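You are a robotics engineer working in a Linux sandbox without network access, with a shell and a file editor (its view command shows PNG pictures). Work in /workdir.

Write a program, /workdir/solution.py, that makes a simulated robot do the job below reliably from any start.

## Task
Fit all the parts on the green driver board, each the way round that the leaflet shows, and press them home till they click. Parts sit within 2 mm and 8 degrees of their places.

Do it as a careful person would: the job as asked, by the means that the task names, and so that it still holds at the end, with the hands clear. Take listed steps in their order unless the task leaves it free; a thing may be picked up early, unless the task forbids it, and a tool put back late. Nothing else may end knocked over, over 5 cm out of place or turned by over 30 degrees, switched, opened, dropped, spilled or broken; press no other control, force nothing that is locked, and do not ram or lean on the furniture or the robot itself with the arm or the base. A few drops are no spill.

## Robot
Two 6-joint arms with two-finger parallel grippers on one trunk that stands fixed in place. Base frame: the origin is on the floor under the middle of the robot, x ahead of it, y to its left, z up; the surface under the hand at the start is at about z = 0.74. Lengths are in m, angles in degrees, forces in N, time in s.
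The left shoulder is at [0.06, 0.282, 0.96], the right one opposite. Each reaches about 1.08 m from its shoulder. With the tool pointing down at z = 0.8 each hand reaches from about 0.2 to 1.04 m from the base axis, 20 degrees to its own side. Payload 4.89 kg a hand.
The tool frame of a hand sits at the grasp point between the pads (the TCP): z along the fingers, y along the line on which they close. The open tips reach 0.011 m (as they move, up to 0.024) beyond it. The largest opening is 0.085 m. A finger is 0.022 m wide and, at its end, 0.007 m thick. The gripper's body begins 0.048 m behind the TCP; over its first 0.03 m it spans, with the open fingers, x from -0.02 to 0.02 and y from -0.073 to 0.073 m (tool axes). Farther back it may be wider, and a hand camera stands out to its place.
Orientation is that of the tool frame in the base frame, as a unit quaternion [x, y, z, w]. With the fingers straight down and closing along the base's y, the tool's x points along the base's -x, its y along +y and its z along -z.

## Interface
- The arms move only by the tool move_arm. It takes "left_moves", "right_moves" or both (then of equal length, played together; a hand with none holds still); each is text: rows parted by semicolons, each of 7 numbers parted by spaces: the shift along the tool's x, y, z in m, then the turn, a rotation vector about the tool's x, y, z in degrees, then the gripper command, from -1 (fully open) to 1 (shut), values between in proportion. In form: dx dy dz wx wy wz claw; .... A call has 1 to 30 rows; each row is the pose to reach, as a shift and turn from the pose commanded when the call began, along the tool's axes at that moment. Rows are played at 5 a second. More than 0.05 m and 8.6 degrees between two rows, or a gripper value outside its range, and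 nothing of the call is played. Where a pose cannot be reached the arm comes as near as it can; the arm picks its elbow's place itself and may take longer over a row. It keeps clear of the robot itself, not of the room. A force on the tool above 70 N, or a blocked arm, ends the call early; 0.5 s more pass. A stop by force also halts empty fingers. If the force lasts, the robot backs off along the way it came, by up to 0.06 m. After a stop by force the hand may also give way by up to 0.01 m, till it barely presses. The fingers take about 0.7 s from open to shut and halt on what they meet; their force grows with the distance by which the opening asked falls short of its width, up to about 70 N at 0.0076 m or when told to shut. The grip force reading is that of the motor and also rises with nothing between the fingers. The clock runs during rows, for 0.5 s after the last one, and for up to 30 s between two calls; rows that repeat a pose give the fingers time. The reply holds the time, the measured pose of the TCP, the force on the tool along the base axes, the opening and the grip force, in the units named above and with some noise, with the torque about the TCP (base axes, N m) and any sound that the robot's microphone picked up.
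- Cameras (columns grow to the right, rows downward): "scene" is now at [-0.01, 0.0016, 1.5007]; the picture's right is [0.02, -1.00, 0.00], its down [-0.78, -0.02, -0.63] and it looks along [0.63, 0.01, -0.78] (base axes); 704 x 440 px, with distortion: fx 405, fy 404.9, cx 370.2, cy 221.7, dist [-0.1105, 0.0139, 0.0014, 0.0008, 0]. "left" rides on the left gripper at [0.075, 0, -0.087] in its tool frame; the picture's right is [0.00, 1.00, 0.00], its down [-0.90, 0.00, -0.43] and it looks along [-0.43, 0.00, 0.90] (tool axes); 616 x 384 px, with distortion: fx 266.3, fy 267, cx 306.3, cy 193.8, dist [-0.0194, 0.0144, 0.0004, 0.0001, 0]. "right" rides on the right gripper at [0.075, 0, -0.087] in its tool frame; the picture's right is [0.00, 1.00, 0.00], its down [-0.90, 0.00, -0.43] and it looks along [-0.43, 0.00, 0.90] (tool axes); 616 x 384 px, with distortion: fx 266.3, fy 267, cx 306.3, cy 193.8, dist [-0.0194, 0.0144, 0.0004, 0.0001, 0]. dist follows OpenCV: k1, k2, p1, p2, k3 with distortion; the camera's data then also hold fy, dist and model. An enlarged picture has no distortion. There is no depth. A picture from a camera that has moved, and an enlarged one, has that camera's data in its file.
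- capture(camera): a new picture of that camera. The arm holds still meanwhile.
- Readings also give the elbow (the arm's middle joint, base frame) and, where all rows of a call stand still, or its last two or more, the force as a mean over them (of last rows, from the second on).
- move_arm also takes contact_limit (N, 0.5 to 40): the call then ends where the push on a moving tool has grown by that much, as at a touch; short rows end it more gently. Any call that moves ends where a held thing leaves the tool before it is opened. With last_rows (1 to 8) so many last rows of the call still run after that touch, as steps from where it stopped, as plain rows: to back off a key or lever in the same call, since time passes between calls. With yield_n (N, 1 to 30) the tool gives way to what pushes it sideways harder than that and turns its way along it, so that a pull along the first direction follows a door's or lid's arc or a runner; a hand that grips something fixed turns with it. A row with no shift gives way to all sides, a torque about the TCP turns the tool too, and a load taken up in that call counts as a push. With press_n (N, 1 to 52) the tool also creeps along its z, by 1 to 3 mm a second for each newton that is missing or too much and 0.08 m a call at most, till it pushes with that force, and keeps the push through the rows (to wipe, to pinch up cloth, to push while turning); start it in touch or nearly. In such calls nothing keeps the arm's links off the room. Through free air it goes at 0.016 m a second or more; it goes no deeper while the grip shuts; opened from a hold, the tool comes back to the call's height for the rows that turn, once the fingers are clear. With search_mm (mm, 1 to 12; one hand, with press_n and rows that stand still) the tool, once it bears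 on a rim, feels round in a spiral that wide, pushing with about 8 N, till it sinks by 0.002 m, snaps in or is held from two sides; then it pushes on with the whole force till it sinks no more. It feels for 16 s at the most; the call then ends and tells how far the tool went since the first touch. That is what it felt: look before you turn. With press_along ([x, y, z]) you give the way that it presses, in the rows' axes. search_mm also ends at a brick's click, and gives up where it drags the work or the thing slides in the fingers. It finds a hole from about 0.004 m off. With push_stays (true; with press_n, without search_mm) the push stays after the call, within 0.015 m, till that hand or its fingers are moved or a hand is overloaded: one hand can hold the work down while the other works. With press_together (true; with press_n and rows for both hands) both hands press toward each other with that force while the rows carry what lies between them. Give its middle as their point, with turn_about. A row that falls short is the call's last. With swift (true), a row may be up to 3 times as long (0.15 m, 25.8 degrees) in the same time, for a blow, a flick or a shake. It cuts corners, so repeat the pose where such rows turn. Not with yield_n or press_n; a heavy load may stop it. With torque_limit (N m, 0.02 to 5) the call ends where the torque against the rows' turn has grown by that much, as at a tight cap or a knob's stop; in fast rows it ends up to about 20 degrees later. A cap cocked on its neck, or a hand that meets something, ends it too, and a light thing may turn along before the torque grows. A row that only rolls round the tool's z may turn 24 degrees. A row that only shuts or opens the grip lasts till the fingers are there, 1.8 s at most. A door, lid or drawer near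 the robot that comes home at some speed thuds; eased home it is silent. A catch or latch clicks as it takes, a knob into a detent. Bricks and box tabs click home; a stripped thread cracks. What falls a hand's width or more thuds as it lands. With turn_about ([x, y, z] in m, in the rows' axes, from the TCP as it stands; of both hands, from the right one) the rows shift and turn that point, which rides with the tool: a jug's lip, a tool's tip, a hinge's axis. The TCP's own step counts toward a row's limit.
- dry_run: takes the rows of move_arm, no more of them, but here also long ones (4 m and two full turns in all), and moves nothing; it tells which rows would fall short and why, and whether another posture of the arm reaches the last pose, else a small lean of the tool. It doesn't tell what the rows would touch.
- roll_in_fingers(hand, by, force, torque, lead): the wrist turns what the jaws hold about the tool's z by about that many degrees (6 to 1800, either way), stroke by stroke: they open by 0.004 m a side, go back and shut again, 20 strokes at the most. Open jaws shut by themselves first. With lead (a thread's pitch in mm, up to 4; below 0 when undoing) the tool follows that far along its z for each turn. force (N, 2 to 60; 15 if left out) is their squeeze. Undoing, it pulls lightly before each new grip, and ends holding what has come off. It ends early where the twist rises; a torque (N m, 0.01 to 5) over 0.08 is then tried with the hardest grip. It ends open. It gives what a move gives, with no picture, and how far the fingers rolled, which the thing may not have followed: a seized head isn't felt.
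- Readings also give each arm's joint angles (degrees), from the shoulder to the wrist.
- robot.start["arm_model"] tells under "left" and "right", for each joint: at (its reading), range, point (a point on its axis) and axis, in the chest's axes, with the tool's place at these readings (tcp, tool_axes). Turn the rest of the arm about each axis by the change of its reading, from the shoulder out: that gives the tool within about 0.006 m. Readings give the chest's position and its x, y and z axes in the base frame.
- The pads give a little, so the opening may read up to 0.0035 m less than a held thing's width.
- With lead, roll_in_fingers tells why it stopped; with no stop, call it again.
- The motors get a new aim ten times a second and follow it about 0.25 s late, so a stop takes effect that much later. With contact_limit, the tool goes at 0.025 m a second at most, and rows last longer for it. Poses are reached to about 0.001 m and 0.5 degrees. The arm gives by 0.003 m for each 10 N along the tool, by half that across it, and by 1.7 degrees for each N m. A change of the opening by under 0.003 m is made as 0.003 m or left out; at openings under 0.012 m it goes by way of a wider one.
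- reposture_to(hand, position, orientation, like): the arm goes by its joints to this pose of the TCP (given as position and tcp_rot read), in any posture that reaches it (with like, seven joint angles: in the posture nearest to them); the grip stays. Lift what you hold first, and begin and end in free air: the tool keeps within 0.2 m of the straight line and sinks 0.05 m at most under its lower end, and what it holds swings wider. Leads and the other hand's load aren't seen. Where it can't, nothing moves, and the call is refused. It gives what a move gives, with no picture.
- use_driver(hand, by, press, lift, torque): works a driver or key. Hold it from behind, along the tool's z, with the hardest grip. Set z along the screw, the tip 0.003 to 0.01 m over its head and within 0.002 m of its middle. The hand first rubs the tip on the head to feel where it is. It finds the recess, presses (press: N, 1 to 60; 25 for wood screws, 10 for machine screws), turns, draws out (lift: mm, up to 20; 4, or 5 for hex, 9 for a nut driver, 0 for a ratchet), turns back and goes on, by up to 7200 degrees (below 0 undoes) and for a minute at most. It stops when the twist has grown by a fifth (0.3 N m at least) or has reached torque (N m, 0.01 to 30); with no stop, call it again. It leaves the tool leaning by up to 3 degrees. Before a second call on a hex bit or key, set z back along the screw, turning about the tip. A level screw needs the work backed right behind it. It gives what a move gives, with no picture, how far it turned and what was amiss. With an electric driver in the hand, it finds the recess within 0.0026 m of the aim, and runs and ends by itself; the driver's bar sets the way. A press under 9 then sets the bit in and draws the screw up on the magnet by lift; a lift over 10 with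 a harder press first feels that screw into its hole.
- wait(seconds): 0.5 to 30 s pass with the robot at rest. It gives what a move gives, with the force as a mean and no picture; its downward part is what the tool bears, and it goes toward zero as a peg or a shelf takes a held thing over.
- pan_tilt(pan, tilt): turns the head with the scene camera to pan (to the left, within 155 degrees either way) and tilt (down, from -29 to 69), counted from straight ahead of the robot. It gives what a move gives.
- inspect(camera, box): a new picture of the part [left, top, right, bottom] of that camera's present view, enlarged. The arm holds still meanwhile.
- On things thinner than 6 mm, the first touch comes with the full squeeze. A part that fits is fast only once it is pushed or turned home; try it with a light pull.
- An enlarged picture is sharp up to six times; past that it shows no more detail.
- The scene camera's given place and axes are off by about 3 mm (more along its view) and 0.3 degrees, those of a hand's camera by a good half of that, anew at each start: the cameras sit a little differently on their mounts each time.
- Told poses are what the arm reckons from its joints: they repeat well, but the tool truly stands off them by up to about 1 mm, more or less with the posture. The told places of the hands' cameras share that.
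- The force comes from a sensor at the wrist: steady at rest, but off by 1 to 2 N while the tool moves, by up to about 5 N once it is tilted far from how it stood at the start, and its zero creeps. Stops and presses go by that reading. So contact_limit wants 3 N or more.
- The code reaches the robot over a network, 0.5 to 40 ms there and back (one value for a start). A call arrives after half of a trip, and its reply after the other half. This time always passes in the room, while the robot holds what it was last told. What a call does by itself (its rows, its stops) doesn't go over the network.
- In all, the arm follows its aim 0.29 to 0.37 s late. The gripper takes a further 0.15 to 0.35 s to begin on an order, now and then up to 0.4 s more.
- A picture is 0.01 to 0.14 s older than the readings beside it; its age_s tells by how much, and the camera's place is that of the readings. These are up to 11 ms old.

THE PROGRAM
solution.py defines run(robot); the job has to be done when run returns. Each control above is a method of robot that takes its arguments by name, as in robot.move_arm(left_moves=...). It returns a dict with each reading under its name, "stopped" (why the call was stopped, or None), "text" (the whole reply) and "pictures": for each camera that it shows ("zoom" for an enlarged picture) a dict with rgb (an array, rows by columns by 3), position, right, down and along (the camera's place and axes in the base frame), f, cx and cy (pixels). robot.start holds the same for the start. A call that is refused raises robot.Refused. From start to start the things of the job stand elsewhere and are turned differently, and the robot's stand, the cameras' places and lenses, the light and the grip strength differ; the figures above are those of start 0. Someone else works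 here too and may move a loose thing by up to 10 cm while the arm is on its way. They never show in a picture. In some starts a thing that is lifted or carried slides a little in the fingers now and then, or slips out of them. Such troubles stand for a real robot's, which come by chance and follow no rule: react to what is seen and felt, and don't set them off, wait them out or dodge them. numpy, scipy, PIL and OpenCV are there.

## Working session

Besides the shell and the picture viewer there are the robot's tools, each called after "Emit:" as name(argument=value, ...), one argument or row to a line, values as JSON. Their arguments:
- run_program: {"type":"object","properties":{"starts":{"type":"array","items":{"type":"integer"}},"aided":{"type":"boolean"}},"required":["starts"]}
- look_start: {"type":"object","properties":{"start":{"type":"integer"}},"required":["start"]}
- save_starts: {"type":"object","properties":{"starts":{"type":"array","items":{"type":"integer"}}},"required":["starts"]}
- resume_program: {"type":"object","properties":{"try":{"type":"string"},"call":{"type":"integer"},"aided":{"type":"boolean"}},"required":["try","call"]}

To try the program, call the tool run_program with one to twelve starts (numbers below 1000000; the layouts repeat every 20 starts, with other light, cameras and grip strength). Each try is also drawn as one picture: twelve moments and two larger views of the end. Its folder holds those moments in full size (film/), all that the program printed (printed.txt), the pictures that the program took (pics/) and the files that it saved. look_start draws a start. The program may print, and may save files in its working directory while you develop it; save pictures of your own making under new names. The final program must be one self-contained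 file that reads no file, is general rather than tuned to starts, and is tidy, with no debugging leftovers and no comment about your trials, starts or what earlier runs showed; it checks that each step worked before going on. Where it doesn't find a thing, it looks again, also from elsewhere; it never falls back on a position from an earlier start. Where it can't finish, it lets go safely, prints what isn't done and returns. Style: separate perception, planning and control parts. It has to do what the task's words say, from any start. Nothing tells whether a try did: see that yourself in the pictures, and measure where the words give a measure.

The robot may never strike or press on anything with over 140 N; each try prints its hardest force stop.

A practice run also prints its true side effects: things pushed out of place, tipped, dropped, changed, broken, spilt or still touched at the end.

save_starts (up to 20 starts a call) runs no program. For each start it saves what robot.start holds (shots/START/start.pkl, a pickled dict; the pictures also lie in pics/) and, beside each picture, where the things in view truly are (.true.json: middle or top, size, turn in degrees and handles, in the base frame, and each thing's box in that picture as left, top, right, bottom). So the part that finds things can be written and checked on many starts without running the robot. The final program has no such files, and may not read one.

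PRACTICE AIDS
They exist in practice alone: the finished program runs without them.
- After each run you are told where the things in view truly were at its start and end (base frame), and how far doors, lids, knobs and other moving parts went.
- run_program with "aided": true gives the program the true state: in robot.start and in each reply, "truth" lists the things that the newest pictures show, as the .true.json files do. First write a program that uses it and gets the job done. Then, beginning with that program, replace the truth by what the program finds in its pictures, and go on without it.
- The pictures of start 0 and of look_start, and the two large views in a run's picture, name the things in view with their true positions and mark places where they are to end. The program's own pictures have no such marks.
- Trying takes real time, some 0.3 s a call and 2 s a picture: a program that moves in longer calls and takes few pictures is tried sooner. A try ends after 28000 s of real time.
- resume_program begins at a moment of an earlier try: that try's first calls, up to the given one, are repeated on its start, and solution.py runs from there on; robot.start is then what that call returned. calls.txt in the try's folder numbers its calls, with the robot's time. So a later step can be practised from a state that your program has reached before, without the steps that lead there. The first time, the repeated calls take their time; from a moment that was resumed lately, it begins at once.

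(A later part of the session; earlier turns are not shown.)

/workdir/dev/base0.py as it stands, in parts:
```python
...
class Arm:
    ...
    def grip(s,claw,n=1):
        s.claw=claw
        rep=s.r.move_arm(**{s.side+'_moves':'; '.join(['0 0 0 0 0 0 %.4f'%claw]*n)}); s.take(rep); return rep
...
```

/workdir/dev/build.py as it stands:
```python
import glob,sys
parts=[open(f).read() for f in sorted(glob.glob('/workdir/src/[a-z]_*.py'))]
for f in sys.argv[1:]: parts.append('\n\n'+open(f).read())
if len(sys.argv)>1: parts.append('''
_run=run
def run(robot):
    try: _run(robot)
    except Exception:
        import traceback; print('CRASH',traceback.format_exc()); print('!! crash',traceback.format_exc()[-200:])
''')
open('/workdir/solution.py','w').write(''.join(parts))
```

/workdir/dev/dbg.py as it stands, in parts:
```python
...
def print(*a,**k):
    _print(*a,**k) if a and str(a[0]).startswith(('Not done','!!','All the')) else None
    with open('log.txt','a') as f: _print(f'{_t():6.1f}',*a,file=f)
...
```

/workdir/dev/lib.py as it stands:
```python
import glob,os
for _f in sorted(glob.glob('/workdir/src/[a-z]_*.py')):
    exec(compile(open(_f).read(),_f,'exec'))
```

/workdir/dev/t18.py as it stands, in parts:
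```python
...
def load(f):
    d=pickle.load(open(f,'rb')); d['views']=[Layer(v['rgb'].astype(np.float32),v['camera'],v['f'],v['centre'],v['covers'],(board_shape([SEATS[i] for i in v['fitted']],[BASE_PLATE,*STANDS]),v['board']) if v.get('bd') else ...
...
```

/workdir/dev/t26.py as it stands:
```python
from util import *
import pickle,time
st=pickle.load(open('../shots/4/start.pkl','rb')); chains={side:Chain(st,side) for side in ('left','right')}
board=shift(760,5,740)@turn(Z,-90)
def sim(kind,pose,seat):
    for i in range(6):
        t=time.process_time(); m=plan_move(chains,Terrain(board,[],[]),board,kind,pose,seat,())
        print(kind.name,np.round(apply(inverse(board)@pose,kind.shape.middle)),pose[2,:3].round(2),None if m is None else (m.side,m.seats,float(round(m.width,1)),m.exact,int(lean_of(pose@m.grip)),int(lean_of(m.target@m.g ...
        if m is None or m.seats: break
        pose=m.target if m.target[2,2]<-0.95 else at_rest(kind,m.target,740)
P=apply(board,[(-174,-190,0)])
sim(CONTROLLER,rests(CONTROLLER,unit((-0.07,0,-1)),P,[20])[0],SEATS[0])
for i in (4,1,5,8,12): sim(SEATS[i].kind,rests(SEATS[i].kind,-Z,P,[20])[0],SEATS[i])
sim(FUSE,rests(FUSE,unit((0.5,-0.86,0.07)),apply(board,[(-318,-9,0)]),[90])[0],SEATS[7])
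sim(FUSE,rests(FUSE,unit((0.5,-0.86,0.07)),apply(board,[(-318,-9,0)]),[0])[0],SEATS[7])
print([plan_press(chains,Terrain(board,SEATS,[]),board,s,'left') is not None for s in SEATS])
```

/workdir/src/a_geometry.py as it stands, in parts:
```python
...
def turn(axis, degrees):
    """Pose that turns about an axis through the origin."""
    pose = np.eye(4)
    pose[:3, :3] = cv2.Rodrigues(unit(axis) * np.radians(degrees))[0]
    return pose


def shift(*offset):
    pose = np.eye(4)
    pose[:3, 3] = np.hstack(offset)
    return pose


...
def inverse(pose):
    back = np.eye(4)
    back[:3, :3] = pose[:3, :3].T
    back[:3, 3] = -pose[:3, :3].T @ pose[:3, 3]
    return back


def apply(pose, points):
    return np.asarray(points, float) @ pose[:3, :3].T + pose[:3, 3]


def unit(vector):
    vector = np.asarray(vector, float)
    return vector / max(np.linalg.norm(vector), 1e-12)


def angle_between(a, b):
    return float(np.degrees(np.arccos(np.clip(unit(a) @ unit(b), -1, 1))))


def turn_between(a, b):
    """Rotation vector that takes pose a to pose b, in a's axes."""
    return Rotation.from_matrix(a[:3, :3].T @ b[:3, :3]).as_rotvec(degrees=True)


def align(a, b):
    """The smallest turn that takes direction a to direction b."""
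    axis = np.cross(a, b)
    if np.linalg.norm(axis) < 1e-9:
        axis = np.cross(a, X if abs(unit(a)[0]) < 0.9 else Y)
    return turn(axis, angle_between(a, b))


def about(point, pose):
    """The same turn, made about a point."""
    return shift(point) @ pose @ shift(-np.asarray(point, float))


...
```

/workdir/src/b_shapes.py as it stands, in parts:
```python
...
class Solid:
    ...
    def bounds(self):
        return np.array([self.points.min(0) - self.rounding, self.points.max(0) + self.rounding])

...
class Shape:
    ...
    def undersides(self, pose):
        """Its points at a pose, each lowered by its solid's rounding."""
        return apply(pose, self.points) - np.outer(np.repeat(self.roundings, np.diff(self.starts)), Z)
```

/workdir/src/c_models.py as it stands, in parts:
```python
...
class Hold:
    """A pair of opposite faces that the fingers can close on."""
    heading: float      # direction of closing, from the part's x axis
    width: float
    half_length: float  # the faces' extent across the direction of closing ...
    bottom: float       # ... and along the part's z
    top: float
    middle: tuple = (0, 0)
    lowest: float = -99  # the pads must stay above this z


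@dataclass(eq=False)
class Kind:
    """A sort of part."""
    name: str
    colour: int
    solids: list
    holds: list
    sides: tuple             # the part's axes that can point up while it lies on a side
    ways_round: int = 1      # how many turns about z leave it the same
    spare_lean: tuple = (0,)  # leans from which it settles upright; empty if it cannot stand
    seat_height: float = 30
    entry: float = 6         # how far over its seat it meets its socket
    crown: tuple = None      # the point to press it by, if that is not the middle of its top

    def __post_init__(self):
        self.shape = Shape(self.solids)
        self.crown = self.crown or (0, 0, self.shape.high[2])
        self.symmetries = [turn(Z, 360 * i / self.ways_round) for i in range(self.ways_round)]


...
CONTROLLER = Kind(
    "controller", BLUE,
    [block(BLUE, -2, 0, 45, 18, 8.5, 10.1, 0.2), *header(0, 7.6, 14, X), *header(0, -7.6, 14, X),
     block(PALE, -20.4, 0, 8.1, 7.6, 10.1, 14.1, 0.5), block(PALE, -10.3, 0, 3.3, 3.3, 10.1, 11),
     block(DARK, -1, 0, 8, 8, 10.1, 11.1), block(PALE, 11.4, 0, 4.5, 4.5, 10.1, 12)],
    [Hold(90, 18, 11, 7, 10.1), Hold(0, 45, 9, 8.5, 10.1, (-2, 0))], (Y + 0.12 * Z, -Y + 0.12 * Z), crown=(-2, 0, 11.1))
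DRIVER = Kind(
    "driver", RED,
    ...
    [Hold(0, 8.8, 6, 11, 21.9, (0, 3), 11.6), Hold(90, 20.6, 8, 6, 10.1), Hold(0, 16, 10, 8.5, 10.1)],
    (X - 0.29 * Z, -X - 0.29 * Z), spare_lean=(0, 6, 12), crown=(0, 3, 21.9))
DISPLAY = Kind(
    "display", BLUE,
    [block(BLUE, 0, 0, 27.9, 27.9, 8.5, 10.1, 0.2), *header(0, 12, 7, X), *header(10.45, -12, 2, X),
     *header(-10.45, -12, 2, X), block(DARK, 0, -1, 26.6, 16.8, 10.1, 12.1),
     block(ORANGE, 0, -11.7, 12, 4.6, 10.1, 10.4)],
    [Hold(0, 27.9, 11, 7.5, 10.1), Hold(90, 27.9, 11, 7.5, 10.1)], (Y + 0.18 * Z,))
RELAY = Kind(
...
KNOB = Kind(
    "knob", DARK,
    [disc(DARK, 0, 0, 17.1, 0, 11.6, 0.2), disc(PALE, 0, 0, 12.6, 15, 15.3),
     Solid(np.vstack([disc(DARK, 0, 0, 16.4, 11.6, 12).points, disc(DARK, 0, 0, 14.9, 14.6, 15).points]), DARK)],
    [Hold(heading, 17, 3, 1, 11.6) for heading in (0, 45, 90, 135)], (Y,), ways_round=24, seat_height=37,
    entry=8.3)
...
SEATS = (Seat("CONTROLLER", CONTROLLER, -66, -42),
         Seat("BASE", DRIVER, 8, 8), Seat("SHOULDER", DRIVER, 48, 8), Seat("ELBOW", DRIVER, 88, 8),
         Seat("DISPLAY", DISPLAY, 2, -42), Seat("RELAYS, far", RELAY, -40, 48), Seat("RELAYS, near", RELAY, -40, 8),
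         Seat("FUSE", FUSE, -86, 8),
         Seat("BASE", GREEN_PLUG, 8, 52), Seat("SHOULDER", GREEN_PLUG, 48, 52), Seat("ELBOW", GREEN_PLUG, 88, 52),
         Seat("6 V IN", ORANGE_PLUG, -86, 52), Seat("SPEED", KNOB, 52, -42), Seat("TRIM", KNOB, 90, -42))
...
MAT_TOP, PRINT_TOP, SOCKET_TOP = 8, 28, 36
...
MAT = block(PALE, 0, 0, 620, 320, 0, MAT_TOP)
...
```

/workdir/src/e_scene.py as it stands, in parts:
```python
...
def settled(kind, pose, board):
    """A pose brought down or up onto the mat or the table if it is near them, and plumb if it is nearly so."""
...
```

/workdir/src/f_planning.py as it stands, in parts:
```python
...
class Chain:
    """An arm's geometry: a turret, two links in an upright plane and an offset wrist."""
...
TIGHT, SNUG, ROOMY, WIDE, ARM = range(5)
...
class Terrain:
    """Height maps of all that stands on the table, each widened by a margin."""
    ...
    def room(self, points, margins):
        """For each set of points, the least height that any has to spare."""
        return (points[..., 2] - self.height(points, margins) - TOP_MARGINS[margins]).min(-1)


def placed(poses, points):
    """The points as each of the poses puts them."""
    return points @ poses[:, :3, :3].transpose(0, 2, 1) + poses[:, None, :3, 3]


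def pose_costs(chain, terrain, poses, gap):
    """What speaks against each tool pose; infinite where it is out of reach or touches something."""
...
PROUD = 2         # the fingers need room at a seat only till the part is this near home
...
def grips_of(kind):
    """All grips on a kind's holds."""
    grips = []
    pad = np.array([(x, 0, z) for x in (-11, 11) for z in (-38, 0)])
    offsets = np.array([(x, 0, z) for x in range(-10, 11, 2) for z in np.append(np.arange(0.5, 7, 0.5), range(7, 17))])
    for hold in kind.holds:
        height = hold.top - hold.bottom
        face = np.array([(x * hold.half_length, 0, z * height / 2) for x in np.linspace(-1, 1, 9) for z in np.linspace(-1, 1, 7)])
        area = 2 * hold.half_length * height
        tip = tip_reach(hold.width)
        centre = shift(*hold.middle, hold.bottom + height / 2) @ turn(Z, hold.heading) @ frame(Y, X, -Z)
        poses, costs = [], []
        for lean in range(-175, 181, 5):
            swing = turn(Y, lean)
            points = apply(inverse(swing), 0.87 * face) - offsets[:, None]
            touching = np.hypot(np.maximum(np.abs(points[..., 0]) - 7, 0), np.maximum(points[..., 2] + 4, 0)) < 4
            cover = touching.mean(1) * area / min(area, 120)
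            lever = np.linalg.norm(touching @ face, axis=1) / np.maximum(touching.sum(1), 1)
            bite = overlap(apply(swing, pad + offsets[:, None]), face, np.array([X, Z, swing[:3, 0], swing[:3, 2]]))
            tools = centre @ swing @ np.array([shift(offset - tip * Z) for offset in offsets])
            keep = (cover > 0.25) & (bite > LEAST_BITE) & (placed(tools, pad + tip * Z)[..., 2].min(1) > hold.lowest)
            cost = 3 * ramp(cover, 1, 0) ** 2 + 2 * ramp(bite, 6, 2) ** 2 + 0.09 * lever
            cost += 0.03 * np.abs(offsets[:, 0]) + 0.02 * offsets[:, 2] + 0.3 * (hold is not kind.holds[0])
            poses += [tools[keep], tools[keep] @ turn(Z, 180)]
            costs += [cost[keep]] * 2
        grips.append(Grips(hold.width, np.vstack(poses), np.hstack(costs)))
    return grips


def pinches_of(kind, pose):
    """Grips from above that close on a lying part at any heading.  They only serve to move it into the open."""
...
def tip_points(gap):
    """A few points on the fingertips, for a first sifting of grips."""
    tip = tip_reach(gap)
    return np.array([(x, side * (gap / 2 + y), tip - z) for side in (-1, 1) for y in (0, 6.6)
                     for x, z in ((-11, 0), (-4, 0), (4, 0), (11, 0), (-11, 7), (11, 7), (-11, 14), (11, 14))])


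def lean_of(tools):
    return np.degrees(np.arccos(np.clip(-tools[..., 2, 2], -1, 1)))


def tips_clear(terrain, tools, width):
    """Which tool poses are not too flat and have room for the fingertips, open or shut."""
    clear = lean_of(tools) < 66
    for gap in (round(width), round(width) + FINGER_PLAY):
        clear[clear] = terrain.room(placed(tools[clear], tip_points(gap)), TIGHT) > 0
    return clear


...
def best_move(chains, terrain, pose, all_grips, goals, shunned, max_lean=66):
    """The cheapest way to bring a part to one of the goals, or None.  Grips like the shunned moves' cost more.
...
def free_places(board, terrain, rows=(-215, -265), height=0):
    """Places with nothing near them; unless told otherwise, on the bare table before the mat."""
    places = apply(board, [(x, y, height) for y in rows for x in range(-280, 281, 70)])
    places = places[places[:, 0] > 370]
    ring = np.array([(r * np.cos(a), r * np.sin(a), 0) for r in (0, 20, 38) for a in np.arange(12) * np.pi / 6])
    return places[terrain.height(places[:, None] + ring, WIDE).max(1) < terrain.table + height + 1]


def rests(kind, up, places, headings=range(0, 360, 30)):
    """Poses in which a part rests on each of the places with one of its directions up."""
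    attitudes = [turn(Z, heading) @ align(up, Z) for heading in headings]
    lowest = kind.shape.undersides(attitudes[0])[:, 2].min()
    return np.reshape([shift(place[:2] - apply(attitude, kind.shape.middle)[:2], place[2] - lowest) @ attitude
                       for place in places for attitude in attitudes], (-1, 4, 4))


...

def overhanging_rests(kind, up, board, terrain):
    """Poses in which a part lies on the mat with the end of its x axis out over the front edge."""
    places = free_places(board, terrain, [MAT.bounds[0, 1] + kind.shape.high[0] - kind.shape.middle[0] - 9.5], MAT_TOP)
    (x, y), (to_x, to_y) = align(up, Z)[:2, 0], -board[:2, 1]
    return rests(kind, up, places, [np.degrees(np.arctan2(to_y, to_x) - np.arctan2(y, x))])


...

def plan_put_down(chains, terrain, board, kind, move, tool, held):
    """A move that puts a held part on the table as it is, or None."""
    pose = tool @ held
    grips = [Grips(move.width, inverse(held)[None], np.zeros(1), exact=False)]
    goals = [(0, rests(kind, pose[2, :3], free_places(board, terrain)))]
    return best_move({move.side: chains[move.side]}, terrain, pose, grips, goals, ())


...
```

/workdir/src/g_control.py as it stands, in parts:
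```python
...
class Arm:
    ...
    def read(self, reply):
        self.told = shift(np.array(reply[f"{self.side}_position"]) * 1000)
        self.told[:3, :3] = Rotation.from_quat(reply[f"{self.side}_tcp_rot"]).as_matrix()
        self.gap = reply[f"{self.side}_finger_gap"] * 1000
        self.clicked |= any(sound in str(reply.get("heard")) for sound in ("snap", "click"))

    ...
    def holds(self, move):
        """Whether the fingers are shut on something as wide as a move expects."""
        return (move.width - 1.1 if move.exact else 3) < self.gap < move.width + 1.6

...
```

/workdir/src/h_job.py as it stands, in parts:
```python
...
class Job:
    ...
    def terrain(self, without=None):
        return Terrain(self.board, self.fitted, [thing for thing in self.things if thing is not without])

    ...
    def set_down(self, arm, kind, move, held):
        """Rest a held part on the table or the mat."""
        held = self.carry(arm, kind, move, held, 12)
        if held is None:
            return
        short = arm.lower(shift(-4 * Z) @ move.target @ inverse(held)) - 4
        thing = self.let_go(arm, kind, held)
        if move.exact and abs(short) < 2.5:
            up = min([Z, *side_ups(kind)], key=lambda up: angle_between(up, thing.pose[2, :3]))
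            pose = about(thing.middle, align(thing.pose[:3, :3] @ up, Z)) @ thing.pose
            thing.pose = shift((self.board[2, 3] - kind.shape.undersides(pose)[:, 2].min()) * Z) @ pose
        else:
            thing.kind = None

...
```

```bash
cd /workdir; cat > dev/ed.py <<'E'
def sub(f,a,b):
    f='/workdir/src/'+f if '/' not in f else f
    s=open(f).read(); assert s.count(a)==1,(f,a,s.count(a)); open(f,'w').write(s.replace(a,b))
def between(f,a,b,new):
    f='/workdir/src/'+f if '/' not in f else f
    s=open(f).read(); assert s.count(a)==1,(a,s.count(a)); i=s.index(a); j=s.index(b,i+1) if b else len(s); open(f,'w').write(s[:i]+new+s[j:])
E
cd dev; python - <<'E'
from ed import *
sub('c_models.py','''    seat_height: float = 30
''','''    spare_fall: tuple = (0, 25)  # leans, towards its back, from which it settles on a side
    seat_height: float = 30
''')
sub('c_models.py','''(Y + 0.12 * Z, -Y + 0.12 * Z), crown=(-2, 0, 11.1))''','''(Y + 0.12 * Z, -Y + 0.12 * Z),
    spare_lean=(0, 54), spare_fall=(0,), crown=(-2, 0, 11.1))''')
sub('c_models.py','''(Y + 0.18 * Z,))''','''(Y + 0.18 * Z, -Y + 0.18 * Z),
    spare_fall=(0,))''')
between('f_planning.py','def overhanging_rests','def plan_put_down','''def at_rest(kind, pose, table):
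    """The pose in which a part that is let go on the table comes to stand or to lie on a side."""
    up = min([Z, *side_ups(kind)], key=lambda up: angle_between(up, pose[2, :3]))
    pose = about(apply(pose, kind.shape.middle), align(pose[:3, :3] @ up, Z)) @ pose
    return shift((table - kind.shape.undersides(pose)[:, 2].min()) * Z) @ pose


def overhanging_rests(kind, up, side, board, terrain):
    """Poses in which a part lies on the mat with one of its sides out over the front edge."""
    half = abs((kind.shape.high - kind.shape.middle) @ side)
    places = free_places(board, terrain, [MAT.bounds[0, 1] + max(half - 8, 0.6 * half)], MAT_TOP)
    (x, y, _), (to_x, to_y) = apply(align(up, Z), side), -board[:2, 1]
    return rests(kind, up, places, [np.degrees(np.arctan2(to_y, to_x) - np.arctan2(y, x))])


def plan_move(chains, terrain, board, kind, pose, seat, shunned):
    """The next move that brings a part nearer to its seat, or None.

    A part goes straight to its seat if it can.  Else it is stood up on the table, or laid on a side from
    which it can be stood up; a part on its back may go to the mat's edge first, for a deeper grip.
    Failing all that, it is moved into the open.
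    """
    places, up = free_places(board, terrain), pose[2, :3]
    ways_round = kind.symmetries[::3 if kind is KNOB else 1]
    seated = [(0, (board @ shift(PROUD * Z) @ seat.pose @ same)[None]) for same in ways_round]
    standing = [(min(lean / 12, 2), rests(kind, apply(turn(Y, tilt), Z), places))
                for lean in kind.spare_lean for tilt in {lean, -lean}]

    def advance(start, shun):
        move = best_move(chains, terrain, start, grips_of(kind), seated, shun, 2 if kind.spare_lean else 55)
        if move:
            return replace(move, seats=True)
        return best_move(chains, terrain, start, grips_of(kind), standing, shun)

    def lay(start, shun):
        lying = [(fall / 30, rests(kind, apply(turn(np.cross(Z, side), fall), side), places))
                 for side in side_ups(kind) for fall in kind.spare_fall]
        for _ in range(6):
            move = best_move(chains, terrain, start, grips_of(kind), lying, shun)
            if move is None or advance(at_rest(kind, move.target, terrain.table), ()):
                return move
            lying = [(cost, poses[np.abs(poses - move.target)[:, :3, :3].max((1, 2)) > 0.1]) for cost, poses in lying]
        return None

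    def to_edge(side):
        goals = [(1, overhanging_rests(kind, up, side, board, terrain))]
        move = best_move(chains, terrain, pose, grips_of(kind), goals, shunned)
        following = move and lay(move.target, ())
        return following and replace(move, cost=move.cost + following.cost)

    move = advance(pose, shunned)
    if move is None:
        move = lay(pose, shunned)
        if up[2] < -0.8 and (move is None or move.cost > 3):
            move = min(filter(None, [move, *map(to_edge, (X, Y, -Y))]), key=lambda move: move.cost, default=None)
    return move or best_move(chains, terrain, pose, pinches_of(kind, pose), [(0, rests(kind, up, places))], shunned)


''')
sub('h_job.py','''        if move.exact and abs(short) < 2.5:
            up = min([Z, *side_ups(kind)], key=lambda up: angle_between(up, thing.pose[2, :3]))
            pose = about(thing.middle, align(thing.pose[:3, :3] @ up, Z)) @ thing.pose
            thing.pose = shift((self.board[2, 3] - kind.shape.undersides(pose)[:, 2].min()) * Z) @ pose
        else:''','''        pose = at_rest(kind, thing.pose, self.board[2, 3])
        if move.exact and abs(short) < 2.5 and np.linalg.norm(turn_between(pose, thing.pose)) < 15:
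            thing.pose = pose
        else:''')
E
timeout 500 python t26.py
```

```text
controller [-174. -190.    6.] [-0.07  0.   -1.  ] ('left', False, 22.4, False, 0, 0, 1.21) 1.0
controller [-210. -215.    6.] [-0.07  0.   -1.  ] ('left', False, 18.7, False, 0, 0, 0.98) 0.7
controller [-210. -215.    6.] [-0.07  0.   -1.  ] ('left', False, 18.7, False, 0, 0, 0.98) 0.7
controller [-210. -215.    6.] [-0.07  0.   -1.  ] ('left', False, 18.7, False, 0, 0, 0.98) 0.6
controller [-210. -215.    6.] [-0.07  0.   -1.  ] ('left', False, 18.7, False, 0, 0, 0.98) 0.6
controller [-210. -215.    6.] [-0.07  0.   -1.  ] ('left', False, 18.7, False, 0, 0, 0.98) 0.6
display [-174. -190.    6.] [ 0.  0. -1.] ('left', False, 27.9, True, 60, 40, 4.48) 1.1
display [-140. -215.   13.] [0.   0.98 0.18] ('left', False, 27.9, True, 49, 29, 1.01) 0.1
display [-140. -215.    6.] [0. 0. 1.] ('left', True, 27.9, True, 0, 0, 0.52) 0.1
driver [-174. -190.   11.] [ 0.  0. -1.] ('left', False, 20.6, True, 40, 33, 1.26) 1.1
driver [-140. -215.    7.] [ 0.96  0.   -0.28] ('left', False, 20.6, True, 56, 38, 3.32) 0.1
driver [-140. -215.   11.] [-0. -0.  1.] ('left', True, 8.8, True, 0, 0, 0.58) 0.1
relay [-174. -190.   12.] [ 0.  0. -1.] ('left', False, 15.6, True, 50, 40, 1.36) 0.7
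relay [-210. -215.   10.] [0. 1. 0.] ('left', False, 15.6, True, 40, 50, 1.22) 0.2
relay [-210. -215.   12.] [0. 0. 1.] ('left', True, 15.6, True, 0, 0, 0.5) 0.2
green plug [-174. -190.   10.] [ 0.  0. -1.] ('left', False, 15.0, True, 34, 30, 1.8) 0.6
green plug [-210. -215.    6.] [-0.  1. -0.] ('left', False, 15.0, True, 55, 35, 1.43) 0.1
green plug [-210. -215.   10.] [0. 0. 1.] ('left', True, 15.0, True, 0, 0, 0.63) 0.1
knob [-174. -190.    8.] [ 0.  0. -1.] ('left', False, 17.0, True, 60, 29, 1.48) 1.0
knob [-210. -215.    9.] [0. 1. 0.] ('left', False, 17.0, True, 25, 65, 2.35) 0.2
knob [-210. -215.    8.] [0. 0. 1.] ('left', True, 17.0, True, 0, 0, 0.42) 0.4
fuse [-318.   -9.    6.] [ 0.5  -0.86  0.07] ('left', False, 23.9, False, 24, 24, 2.47) 0.6
fuse [-280. -215.    2.] [-0.   -1.    0.05] ('left', True, 18.5, True, 57, 29, 3.39) 0.0
fuse [-318.   -9.    6.] [ 0.5  -0.86  0.07] ('left', False, 23.5, False, 24, 25, 2.45) 0.4
fuse [-280. -215.    2.] [-0.   -1.    0.05] ('left', True, 18.5, True, 57, 29, 3.34) 0.0
[True, True, True, True, True, True, True, True, True, True, True, True, True, True]
```

```bash
cd /workdir/dev; cat > t27.py <<'E'
from util import *
import pickle,time
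st=pickle.load(open('../shots/4/start.pkl','rb')); chains={side:Chain(st,side) for side in ('left','right')}
board=shift(760,5,740)@turn(Z,-90)
terrain=Terrain(board,[],[])
P=apply(board,[(-174,-190,0)])
places=free_places(board,terrain)
def diag(kind,S,T,g):
    a=tips_clear(terrain,S@g.poses,g.width); b=tips_clear(terrain,T@g.poses,g.width)
    print(kind.name,g.width,a.sum(),b.sum(),(a&b).sum())
    ra=np.minimum(*[terrain.room(placed(S@g.poses,tip_points(w)),TIGHT) for w in (round(g.width),round(g.width)+6)])
    rb=np.minimum(*[terrain.room(placed(T@g.poses,tip_points(w)),TIGHT) for w in (round(g.width),round(g.width)+6)])
    ok=(lean_of(S@g.poses)<66)&(lean_of(T@g.poses)<66)
    m=np.where(ok,np.minimum(ra,rb),-99)
    idx=np.flatnonzero(m>0); idx=idx[np.argsort(g.costs[idx])][:12] if len(idx) else np.argsort(-m)[:6]
    for i in idx: print('  ',m[i].round(2),ra[i].round(2),rb[i].round(2),lean_of(S@g.poses[i]).round(),lean_of(T@g.poses[i]).round(),g.costs[i].round(2),[pose_costs(c,terrain,(S@g.poses[i])[None],g.width+6)[0].round(1) for c in chains.values()])
kind,up=CONTROLLER,unit((-0.07,0,-1))
for t in (54,-54): diag(kind,rests(kind,up,P,[20])[0],rests(kind,apply(turn(Y,t),Z),places)[0],grips_of(kind)[0])
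kind=DISPLAY
for s in (Y,-Y):
  for side in side_ups(kind): diag(kind,overhanging_rests(kind,-Z,s,board,terrain)[3],rests(kind,side,places)[0],grips_of(kind)[0])
E
python t27.py
```

```text
controller 18 980 11654 0
   -99.0 3.13 -5.53 1.0 131.0 3.19 [np.float64(0.0), np.float64(0.0)]
   -99.0 2.63 -5.2 1.0 131.0 2.49 [np.float64(0.0), np.float64(0.0)]
   -99.0 2.13 -4.88 1.0 131.0 2.1 [np.float64(0.0), np.float64(0.0)]
   -99.0 1.63 -4.55 1.0 131.0 1.83 [np.float64(0.0), np.float64(0.0)]
   -99.0 1.13 -4.22 1.0 131.0 1.62 [np.float64(0.0), np.float64(0.0)]
   -99.0 0.63 -3.89 1.0 131.0 1.48 [np.float64(0.0), np.float64(0.0)]
controller 18 980 11212 22
   0.03 0.03 0.81 66.0 56.0 1.18 [np.float64(inf), np.float64(inf)]
   0.03 0.03 0.81 66.0 56.0 1.18 [np.float64(inf), np.float64(inf)]
   0.24 0.24 1.09 66.0 56.0 1.31 [np.float64(inf), np.float64(inf)]
   0.24 0.24 1.09 66.0 56.0 1.31 [np.float64(inf), np.float64(inf)]
   0.16 0.16 0.41 61.0 61.0 1.45 [np.float64(0.5), np.float64(inf)]
   0.16 0.16 0.41 61.0 61.0 1.45 [np.float64(inf), np.float64(inf)]
   0.44 0.44 1.37 66.0 56.0 1.53 [np.float64(inf), np.float64(inf)]
   0.44 0.44 1.37 66.0 56.0 1.53 [np.float64(inf), np.float64(inf)]
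   0.4 0.4 0.65 61.0 61.0 1.63 [np.float64(inf), np.float64(inf)]
   0.4 0.4 0.65 61.0 61.0 1.63 [np.float64(0.5), np.float64(inf)]
   0.64 0.64 1.65 66.0 56.0 1.71 [np.float64(inf), np.float64(inf)]
   0.64 0.64 1.65 66.0 56.0 1.71 [np.float64(inf), np.float64(inf)]
display 27.9 410 8472 2
   0.06 0.06 0.71 60.0 40.0 2.44 [np.float64(inf), np.float64(inf)]
   0.06 0.06 0.71 60.0 40.0 2.44 [np.float64(inf), np.float64(inf)]
display 27.9 410 8472 2
   0.06 0.06 0.71 60.0 40.0 2.44 [np.float64(0.0), np.float64(0.0)]
   0.06 0.06 0.71 60.0 40.0 2.44 [np.float64(inf), np.float64(inf)]
display 27.9 408 8472 2
   0.06 0.06 0.71 60.0 40.0 2.44 [np.float64(inf), np.float64(inf)]
   0.06 0.06 0.71 60.0 40.0 2.44 [np.float64(0.0), np.float64(0.0)]
display 27.9 408 8472 2
   0.06 0.06 0.71 60.0 40.0 2.44 [np.float64(inf), np.float64(inf)]
   0.06 0.06 0.71 60.0 40.0 2.44 [np.float64(inf), np.float64(inf)]
```

```bash
cd /workdir/dev; python - <<'E'
from ed import *
between('f_planning.py','def at_rest','def plan_put_down','''def at_rest(kind, pose):
    """The pose in which a part that is let go comes to stand, or to lie on its back or a side."""
    up = min([Z, -Z, *side_ups(kind)], key=lambda up: angle_between(up, pose[2, :3]))
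    flat = about(apply(pose, kind.shape.middle), align(pose[:3, :3] @ up, Z)) @ pose
    return shift(0, 0, kind.shape.undersides(pose)[:, 2].min() - kind.shape.undersides(flat)[:, 2].min()) @ flat


def overhanging_rests(kind, up, side, board, terrain):
    """Poses in which a part lies on the mat with one of its sides out over the front edge."""
    half = abs((kind.shape.high - kind.shape.middle) @ side)
    places = free_places(board, terrain, [MAT.bounds[0, 1] + max(half - 9, 0.35 * half, 3.5)], MAT_TOP)
    (x, y, _), (to_x, to_y) = apply(align(up, Z), side), -board[:2, 1]
    return rests(kind, up, places, [np.degrees(np.arctan2(to_y, to_x) - np.arctan2(y, x))])


def plan_move(chains, terrain, board, kind, pose, seat, shunned):
    """The next move that brings a part nearer to its seat, or None.

    A part goes straight to its seat if it can.  Else it is stood up on the table, or laid on a side from
    which it can be stood up; a part on its back may go to the mat's edge first, for a deeper grip.
    Failing all that, it is moved into the open.
    """
    places, up, grips = free_places(board, terrain), pose[2, :3], grips_of(kind)
    ways_round = kind.symmetries[::3 if kind is KNOB else 1]
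    seated = [(0, (board @ shift(PROUD * Z) @ seat.pose @ same)[None]) for same in ways_round]
    standing = [(min(lean / 12, 2), rests(kind, apply(turn(Y, tilt), Z), places))
                for lean in kind.spare_lean for tilt in {lean, -lean}]
    lying = [(fall / 30, rests(kind, apply(turn(np.cross(Z, side), fall), side), places))
             for side in side_ups(kind) for fall in kind.spare_fall]

    def via(start, all_grips, goals, shun, goes_on):
        """The cheapest move to a goal from which the part can go on."""
        for _ in range(12):
            move = best_move(chains, terrain, start, all_grips, goals, shun)
            if move is None or goes_on(at_rest(kind, move.target)):
                return move
            goals = [(cost, poses[np.abs(poses - move.target)[:, :3, :3].max((1, 2)) > 0.1]) for cost, poses in goals]
        return None

    def advance(start, shun=()):
        move = best_move(chains, terrain, start, grips, seated, shun, 2 if kind.spare_lean else 55)
        return replace(move, seats=True) if move else best_move(chains, terrain, start, grips, standing, shun)

    def onward(start, shun=()):
        return advance(start, shun) or via(start, grips, lying, shun, advance)

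    def sure(move):
        return move is not None and move.cost < 4

    move = onward(pose, shunned)
    if up[2] < -0.8 and not sure(move):
        overhanging = [(0, overhanging_rests(kind, up, side, board, terrain)) for side in (X, -X, Y, -Y)]
        move = via(pose, grips, overhanging, shunned, lambda start: sure(onward(start))) or move
    if move is None:
        any_grips, in_the_open = grips + pinches_of(kind, pose), [(0, rests(kind, up, places))]
        move = via(pose, any_grips, in_the_open, shunned, onward)
        move = move or best_move(chains, terrain, pose, any_grips, in_the_open, shunned)
    return move


''')
sub('h_job.py','''        pose = at_rest(kind, thing.pose, self.board[2, 3])
        if move.exact and abs(short) < 2.5 and np.linalg.norm(turn_between(pose, thing.pose)) < 15:
            thing.pose = pose
''','''        if move.exact and abs(short) < 2.5 and thing.pose[2, 2] > 0.96:
            thing.pose = settled(kind, at_rest(kind, thing.pose), self.board)
''')
sub('c_models.py','[Hold(0, 27.9, 11, 7.5, 10.1), Hold(90, 27.9, 11, 7.5, 10.1)]','[Hold(0, 27.9, 13, 7.5, 10.1), Hold(90, 27.9, 11, 7.5, 10.1)]')
E
sed -i 's/at_rest(kind,m.target,740)/at_rest(kind,m.target)/' t26.py;  timeout 500 python t26.py
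```

```text
controller [-174. -190.    6.] [-0.07  0.   -1.  ] ('left', False, 18.0, True, 0, 0, 0.19) 1.3
controller [-210. -156.   14.] [-0.07  0.   -1.  ] ('left', False, 18.0, True, 0, 0, 0.07) 0.7
controller [-210. -156.   14.] [-0.07  0.   -1.  ] ('left', False, 18.0, True, 0, 0, 0.07) 0.7
controller [-210. -156.   14.] [-0.07  0.   -1.  ] ('left', False, 18.0, True, 0, 0, 0.07) 0.7
controller [-210. -156.   14.] [-0.07  0.   -1.  ] ('left', False, 18.0, True, 0, 0, 0.07) 0.7
controller [-210. -156.   14.] [-0.07  0.   -1.  ] ('left', False, 18.0, True, 0, 0, 0.07) 0.7
display [-174. -190.    6.] [ 0.  0. -1.] ('left', False, 27.9, True, 0, 0, 0.92) 1.2
display [-210. -155.   14.] [ 0.  0. -1.] ('left', False, 27.9, True, 60, 40, 3.89) 0.2
display [-210. -215.   13.] [ 0.   -0.98  0.18] ('left', False, 27.9, True, 54, 25, 1.08) 0.1
display [-210. -215.    6.] [0. 0. 1.] ('left', True, 27.9, True, 0, 0, 0.58) 0.1
driver [-174. -190.   11.] [ 0.  0. -1.] ('left', False, 20.6, True, 40, 33, 1.26) 1.1
driver [-140. -215.    7.] [ 0.96  0.   -0.28] ('left', False, 20.6, True, 56, 38, 3.32) 0.1
driver [-140. -215.   11.] [-0. -0.  1.] ('left', True, 8.8, True, 0, 0, 0.58) 0.1
relay [-174. -190.   12.] [ 0.  0. -1.] ('left', False, 15.6, True, 50, 40, 1.36) 0.7
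relay [-210. -215.   10.] [0. 1. 0.] ('left', False, 15.6, True, 40, 50, 1.22) 0.2
relay [-210. -215.   12.] [0. 0. 1.] ('left', True, 15.6, True, 0, 0, 0.5) 0.2
green plug [-174. -190.   10.] [ 0.  0. -1.] ('left', False, 15.0, True, 34, 30, 1.8) 0.6
green plug [-210. -215.    6.] [-0.  1. -0.] ('left', False, 15.0, True, 55, 35, 1.43) 0.1
green plug [-210. -215.   10.] [0. 0. 1.] ('left', True, 15.0, True, 0, 0, 0.63) 0.1
knob [-174. -190.    8.] [ 0.  0. -1.] ('left', False, 17.0, True, 60, 29, 1.48) 1.0
knob [-210. -215.    9.] [0. 1. 0.] ('left', False, 17.0, True, 25, 65, 2.35) 0.2
knob [-210. -215.    8.] [0. 0. 1.] ('left', True, 17.0, True, 0, 0, 0.42) 0.4
fuse [-318.   -9.    6.] [ 0.5  -0.86  0.07] ('left', False, 23.9, False, 24, 24, 2.47) 0.7
fuse [-280. -215.    2.] [-0.   -1.    0.05] ('left', True, 18.5, True, 57, 29, 3.39) 0.1
fuse [-318.   -9.    6.] [ 0.5  -0.86  0.07] ('left', False, 23.5, False, 24, 25, 2.45) 0.4
fuse [-280. -215.    2.] [-0.   -1.    0.05] ('left', True, 18.5, True, 57, 29, 3.34) 0.1
[True, True, True, True, True, True, True, True, True, True, True, True, True, True]
```

```bash
cd /workdir/dev; python - <<'E'
from ed import *
sub('f_planning.py','''    def sure(move):
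        return move is not None and move.cost < 4

    move = onward(pose, shunned)
    if up[2] < -0.8 and not sure(move):
        overhanging = [(0, overhanging_rests(kind, up, side, board, terrain)) for side in (X, -X, Y, -Y)]
        move = via(pose, grips, overhanging, shunned, lambda start: sure(onward(start))) or move
''','''    def cost_from(start):
        move = onward(start)
        return move.cost if move else np.inf

    move = onward(pose, shunned)
    if up[2] < -0.8 and (move is None or move.cost > 4):
        overhanging = [(0, overhanging_rests(kind, up, side, board, terrain)) for side in (X, -X, Y, -Y)]
        to_beat = cost_from(pose) - 0.4
        move = via(pose, grips, overhanging, shunned, lambda start: cost_from(start) < to_beat) or move
''')
sub('f_planning.py','up = min([Z, -Z, *side_ups(kind)]','up = min([Z, unit(kind.back), *side_ups(kind)]')
sub('c_models.py','''    ways_round: int = 1 ''','''    back: tuple = (0, 0, -1)  # the direction that points up while it lies on its back
    ways_round: int = 1 ''')
sub('c_models.py','''    spare_lean=(0, 54), ''','''    back=(-0.085, 0, -1), spare_lean=(0, 54), ''')
E
cat > t28.py <<'E'
from util import *
import pickle,time
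st=pickle.load(open('../shots/4/start.pkl','rb')); chains={side:Chain(st,side) for side in ('left','right')}
def sim(board,kind,pose,seat):
    out=[]
    for i in range(6):
        t=time.process_time(); m=plan_move(chains,Terrain(board,[],[]),board,kind,pose,seat,())
        out.append('NONE' if m is None else '%s w%.0f%s %d/%d c%.1f y%.0f z%.1f (%.0fs)'%(m.side[0],m.width,'' if m.exact else 'L',lean_of(pose@m.grip),lean_of(m.target@m.grip),m.cost,apply(inverse(board)@m.target,kind.shape.middle)[1],m.target[2,2],time.process_time()-t))
        if m is None or m.seats: break
        pose=at_rest(kind,m.target)
    print(kind.name,' | '.join(out))
for bx in (760,610):
  board=shift(bx,5,740)@turn(Z,-90)
  for p,h in (((-174,-190,0),20),((200,-60,8),100),((-220,100,8),230)):
    P=apply(board,[p])
    for i in (0,4): sim(board,SEATS[i].kind,rests(SEATS[i].kind,unit(SEATS[i].kind.back),P,[h])[0],SEATS[i])
E
timeout 550 python t28.py
```

```text
controller l w18 0/0 c0.1 y-215 z-1.0 (6s) | l w18 0/0 c0.1 y-215 z-1.0 (6s) | l w18 0/0 c0.1 y-215 z-1.0 (6s) | l w18 0/0 c0.1 y-215 z-1.0 (6s) | l w18 0/0 c0.1 y-215 z-1.0 (6s) | l w18 0/0 c0.1 y-215 z-1.0 (6s)
display l w28 0/0 c0.9 y-155 z-1.0 (1s) | l w28 60/40 c4.1 y-215 z0.2 (2s) | l w28 54/25 c1.2 y-215 z1.0 (0s) | l w28 0/0 c0.5 y-42 z1.0 (0s)
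controller r w18 0/0 c0.2 y-215 z-1.0 (8s) | r w18 0/0 c0.1 y-215 z-1.0 (7s) | r w18 0/0 c0.1 y-215 z-1.0 (7s) | r w18 0/0 c0.1 y-215 z-1.0 (7s) | r w18 0/0 c0.1 y-215 z-1.0 (7s) | r w18 0/0 c0.1 y-215 z-1.0 (7s)
display r w28 0/0 c1.1 y-155 z-1.0 (2s) | r w28 60/40 c3.8 y-215 z0.2 (0s) | r w28 54/25 c1.1 y-215 z1.0 (0s) | r w28 0/0 c0.6 y-42 z1.0 (0s)
controller l w18 0/0 c0.4 y-215 z-1.0 (7s) | l w18 0/0 c0.1 y-215 z-1.0 (6s) | l w18 0/0 c0.1 y-215 z-1.0 (6s) | l w18 0/0 c0.1 y-215 z-1.0 (6s) | l w18 0/0 c0.1 y-215 z-1.0 (6s) | l w18 0/0 c0.1 y-215 z-1.0 (6s)
display l w28 0/0 c1.1 y-155 z-1.0 (1s) | l w28 60/40 c3.9 y-215 z0.2 (0s) | l w28 54/25 c1.1 y-215 z1.0 (0s) | l w28 0/0 c0.7 y-42 z1.0 (0s)
controller l w18 0/0 c0.1 y-215 z-1.0 (5s) | l w18 0/0 c0.1 y-215 z-1.0 (5s) | l w18 0/0 c0.1 y-215 z-1.0 (5s) | l w18 0/0 c0.1 y-215 z-1.0 (5s) | l w18 0/0 c0.1 y-215 z-1.0 (5s) | l w18 0/0 c0.1 y-215 z-1.0 (5s)
display l w28 0/0 c0.9 y-155 z-1.0 (1s) | l w28 60/40 c4.1 y-215 z0.2 (2s) | l w28 54/25 c1.1 y-215 z1.0 (0s) | l w28 0/0 c0.6 y-42 z1.0 (0s)
controller r w18 0/0 c0.2 y-215 z-1.0 (6s) | r w18 0/0 c0.1 y-215 z-1.0 (5s) | r w18 0/0 c0.1 y-215 z-1.0 (6s) | r w18 0/0 c0.1 y-215 z-1.0 (6s) | r w18 0/0 c0.1 y-215 z-1.0 (6s) | r w18 0/0 c0.1 y-215 z-1.0 (6s)
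display l w28 60/40 c4.3 y-215 z0.2 (2s) | l w28 19/59 c1.8 y-215 z1.0 (0s) | r w28 0/0 c0.7 y-42 z1.0 (0s)
controller l w18 0/0 c0.4 y-215 z-1.0 (5s) | l w18 0/0 c0.1 y-215 z-1.0 (5s) | l w18 0/0 c0.1 y-215 z-1.0 (5s) | l w18 0/0 c0.1 y-215 z-1.0 (5s) | l w18 0/0 c0.1 y-215 z-1.0 (5s) | l w18 0/0 c0.1 y-215 z-1.0 (5s)
display l w28 0/0 c1.1 y-155 z-1.0 (1s) | l w28 60/40 c4.0 y-215 z0.2 (0s) | l w28 39/40 c1.5 y-215 z1.0 (0s) | l w28 0/0 c0.7 y-42 z1.0 (0s)
```

```bash
cd /workdir/dev; python - <<'E'
from ed import *
sub('c_models.py','''    lowest: float = -99  # the pads must stay above this z
''','''    lowest: float = -99  # the pads must stay above this z
    cost: float = 0
''')
sub('c_models.py','''    [Hold(90, 18, 11, 7, 10.1), Hold(0, 45, 9, 8.5, 10.1, (-2, 0))], (Y + 0.12 * Z, -Y + 0.12 * Z),
    back=(-0.085, 0, -1), spare_lean=(0, 54), ''','''    [Hold(90, 18, 11, 7, 10.1), Hold(0, 45, 9, 8.5, 10.1, (-2, 0)), Hold(90, 18, 7, 7, 10.1, (13.5, 0), cost=1.5),
     Hold(90, 18, 7, 8.5, 10.1, (-17.5, 0), cost=1.5)], (Y + 0.12 * Z, -Y + 0.12 * Z),
    back=(-0.085, 0, -1), spare_lean=(0, -56, 70), ''')
sub('c_models.py','spare_lean=(0, 6, 12)','spare_lean=(0, -6, 6, -12, 12)')
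sub('c_models.py','# leans from which it settles upright','# leans about y from which it settles upright')
sub('f_planning.py','''    standing = [(min(lean / 12, 2), rests(kind, apply(turn(Y, tilt), Z), places))
                for lean in kind.spare_lean for tilt in {lean, -lean}]
''','''    standing = [(min(abs(lean) / 12, 1), rests(kind, apply(turn(Y, lean), Z), places)) for lean in kind.spare_lean]
''')
sub('f_planning.py','+ 0.3 * (hold is not kind.holds[0])','+ (hold.cost or 0.3 * (hold is not kind.holds[0]))')
E
python -c "
from util import *
print(apply(turn(Y,70),Z))"; sed -i 's/for i in (0,4)/for i in (0,)/' t28.py; timeout 550 python t28.py
```

```text
[0.93969262 0.         0.34202014]
controller l w18 49/65 c5.0 y-215 z0.3 (6s) | l w18 0/0 c0.5 y-42 z1.0 (0s)
controller r w18 0/0 c0.2 y-156 z-1.0 (2s) | r w18 49/65 c4.7 y-215 z0.3 (5s) | r w18 0/0 c0.6 y-42 z1.0 (0s)
controller l w18 0/0 c0.4 y-146 z-1.0 (2s) | l w18 64/50 c4.7 y-215 z0.3 (5s) | l w18 0/0 c0.4 y-42 z1.0 (0s)
controller l w18 0/0 c0.1 y-147 z-1.0 (2s) | l w18 49/65 c4.8 y-215 z0.3 (4s) | l w18 0/0 c0.3 y-42 z1.0 (0s)
controller r w18 0/0 c0.2 y-156 z-1.0 (2s) | r w18 49/65 c4.7 y-215 z0.3 (4s) | r w18 0/0 c0.6 y-42 z1.0 (0s)
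controller l w18 0/0 c0.4 y-146 z-1.0 (1s) | l w18 64/50 c4.8 y-215 z0.3 (3s) | l w18 0/0 c0.4 y-42 z1.0 (0s)
```

```bash
cd /workdir/dev; python build.py dbg.py; python -c "import ast;ast.parse(open('/workdir/solution.py').read())"
```

```text
(no output)
```

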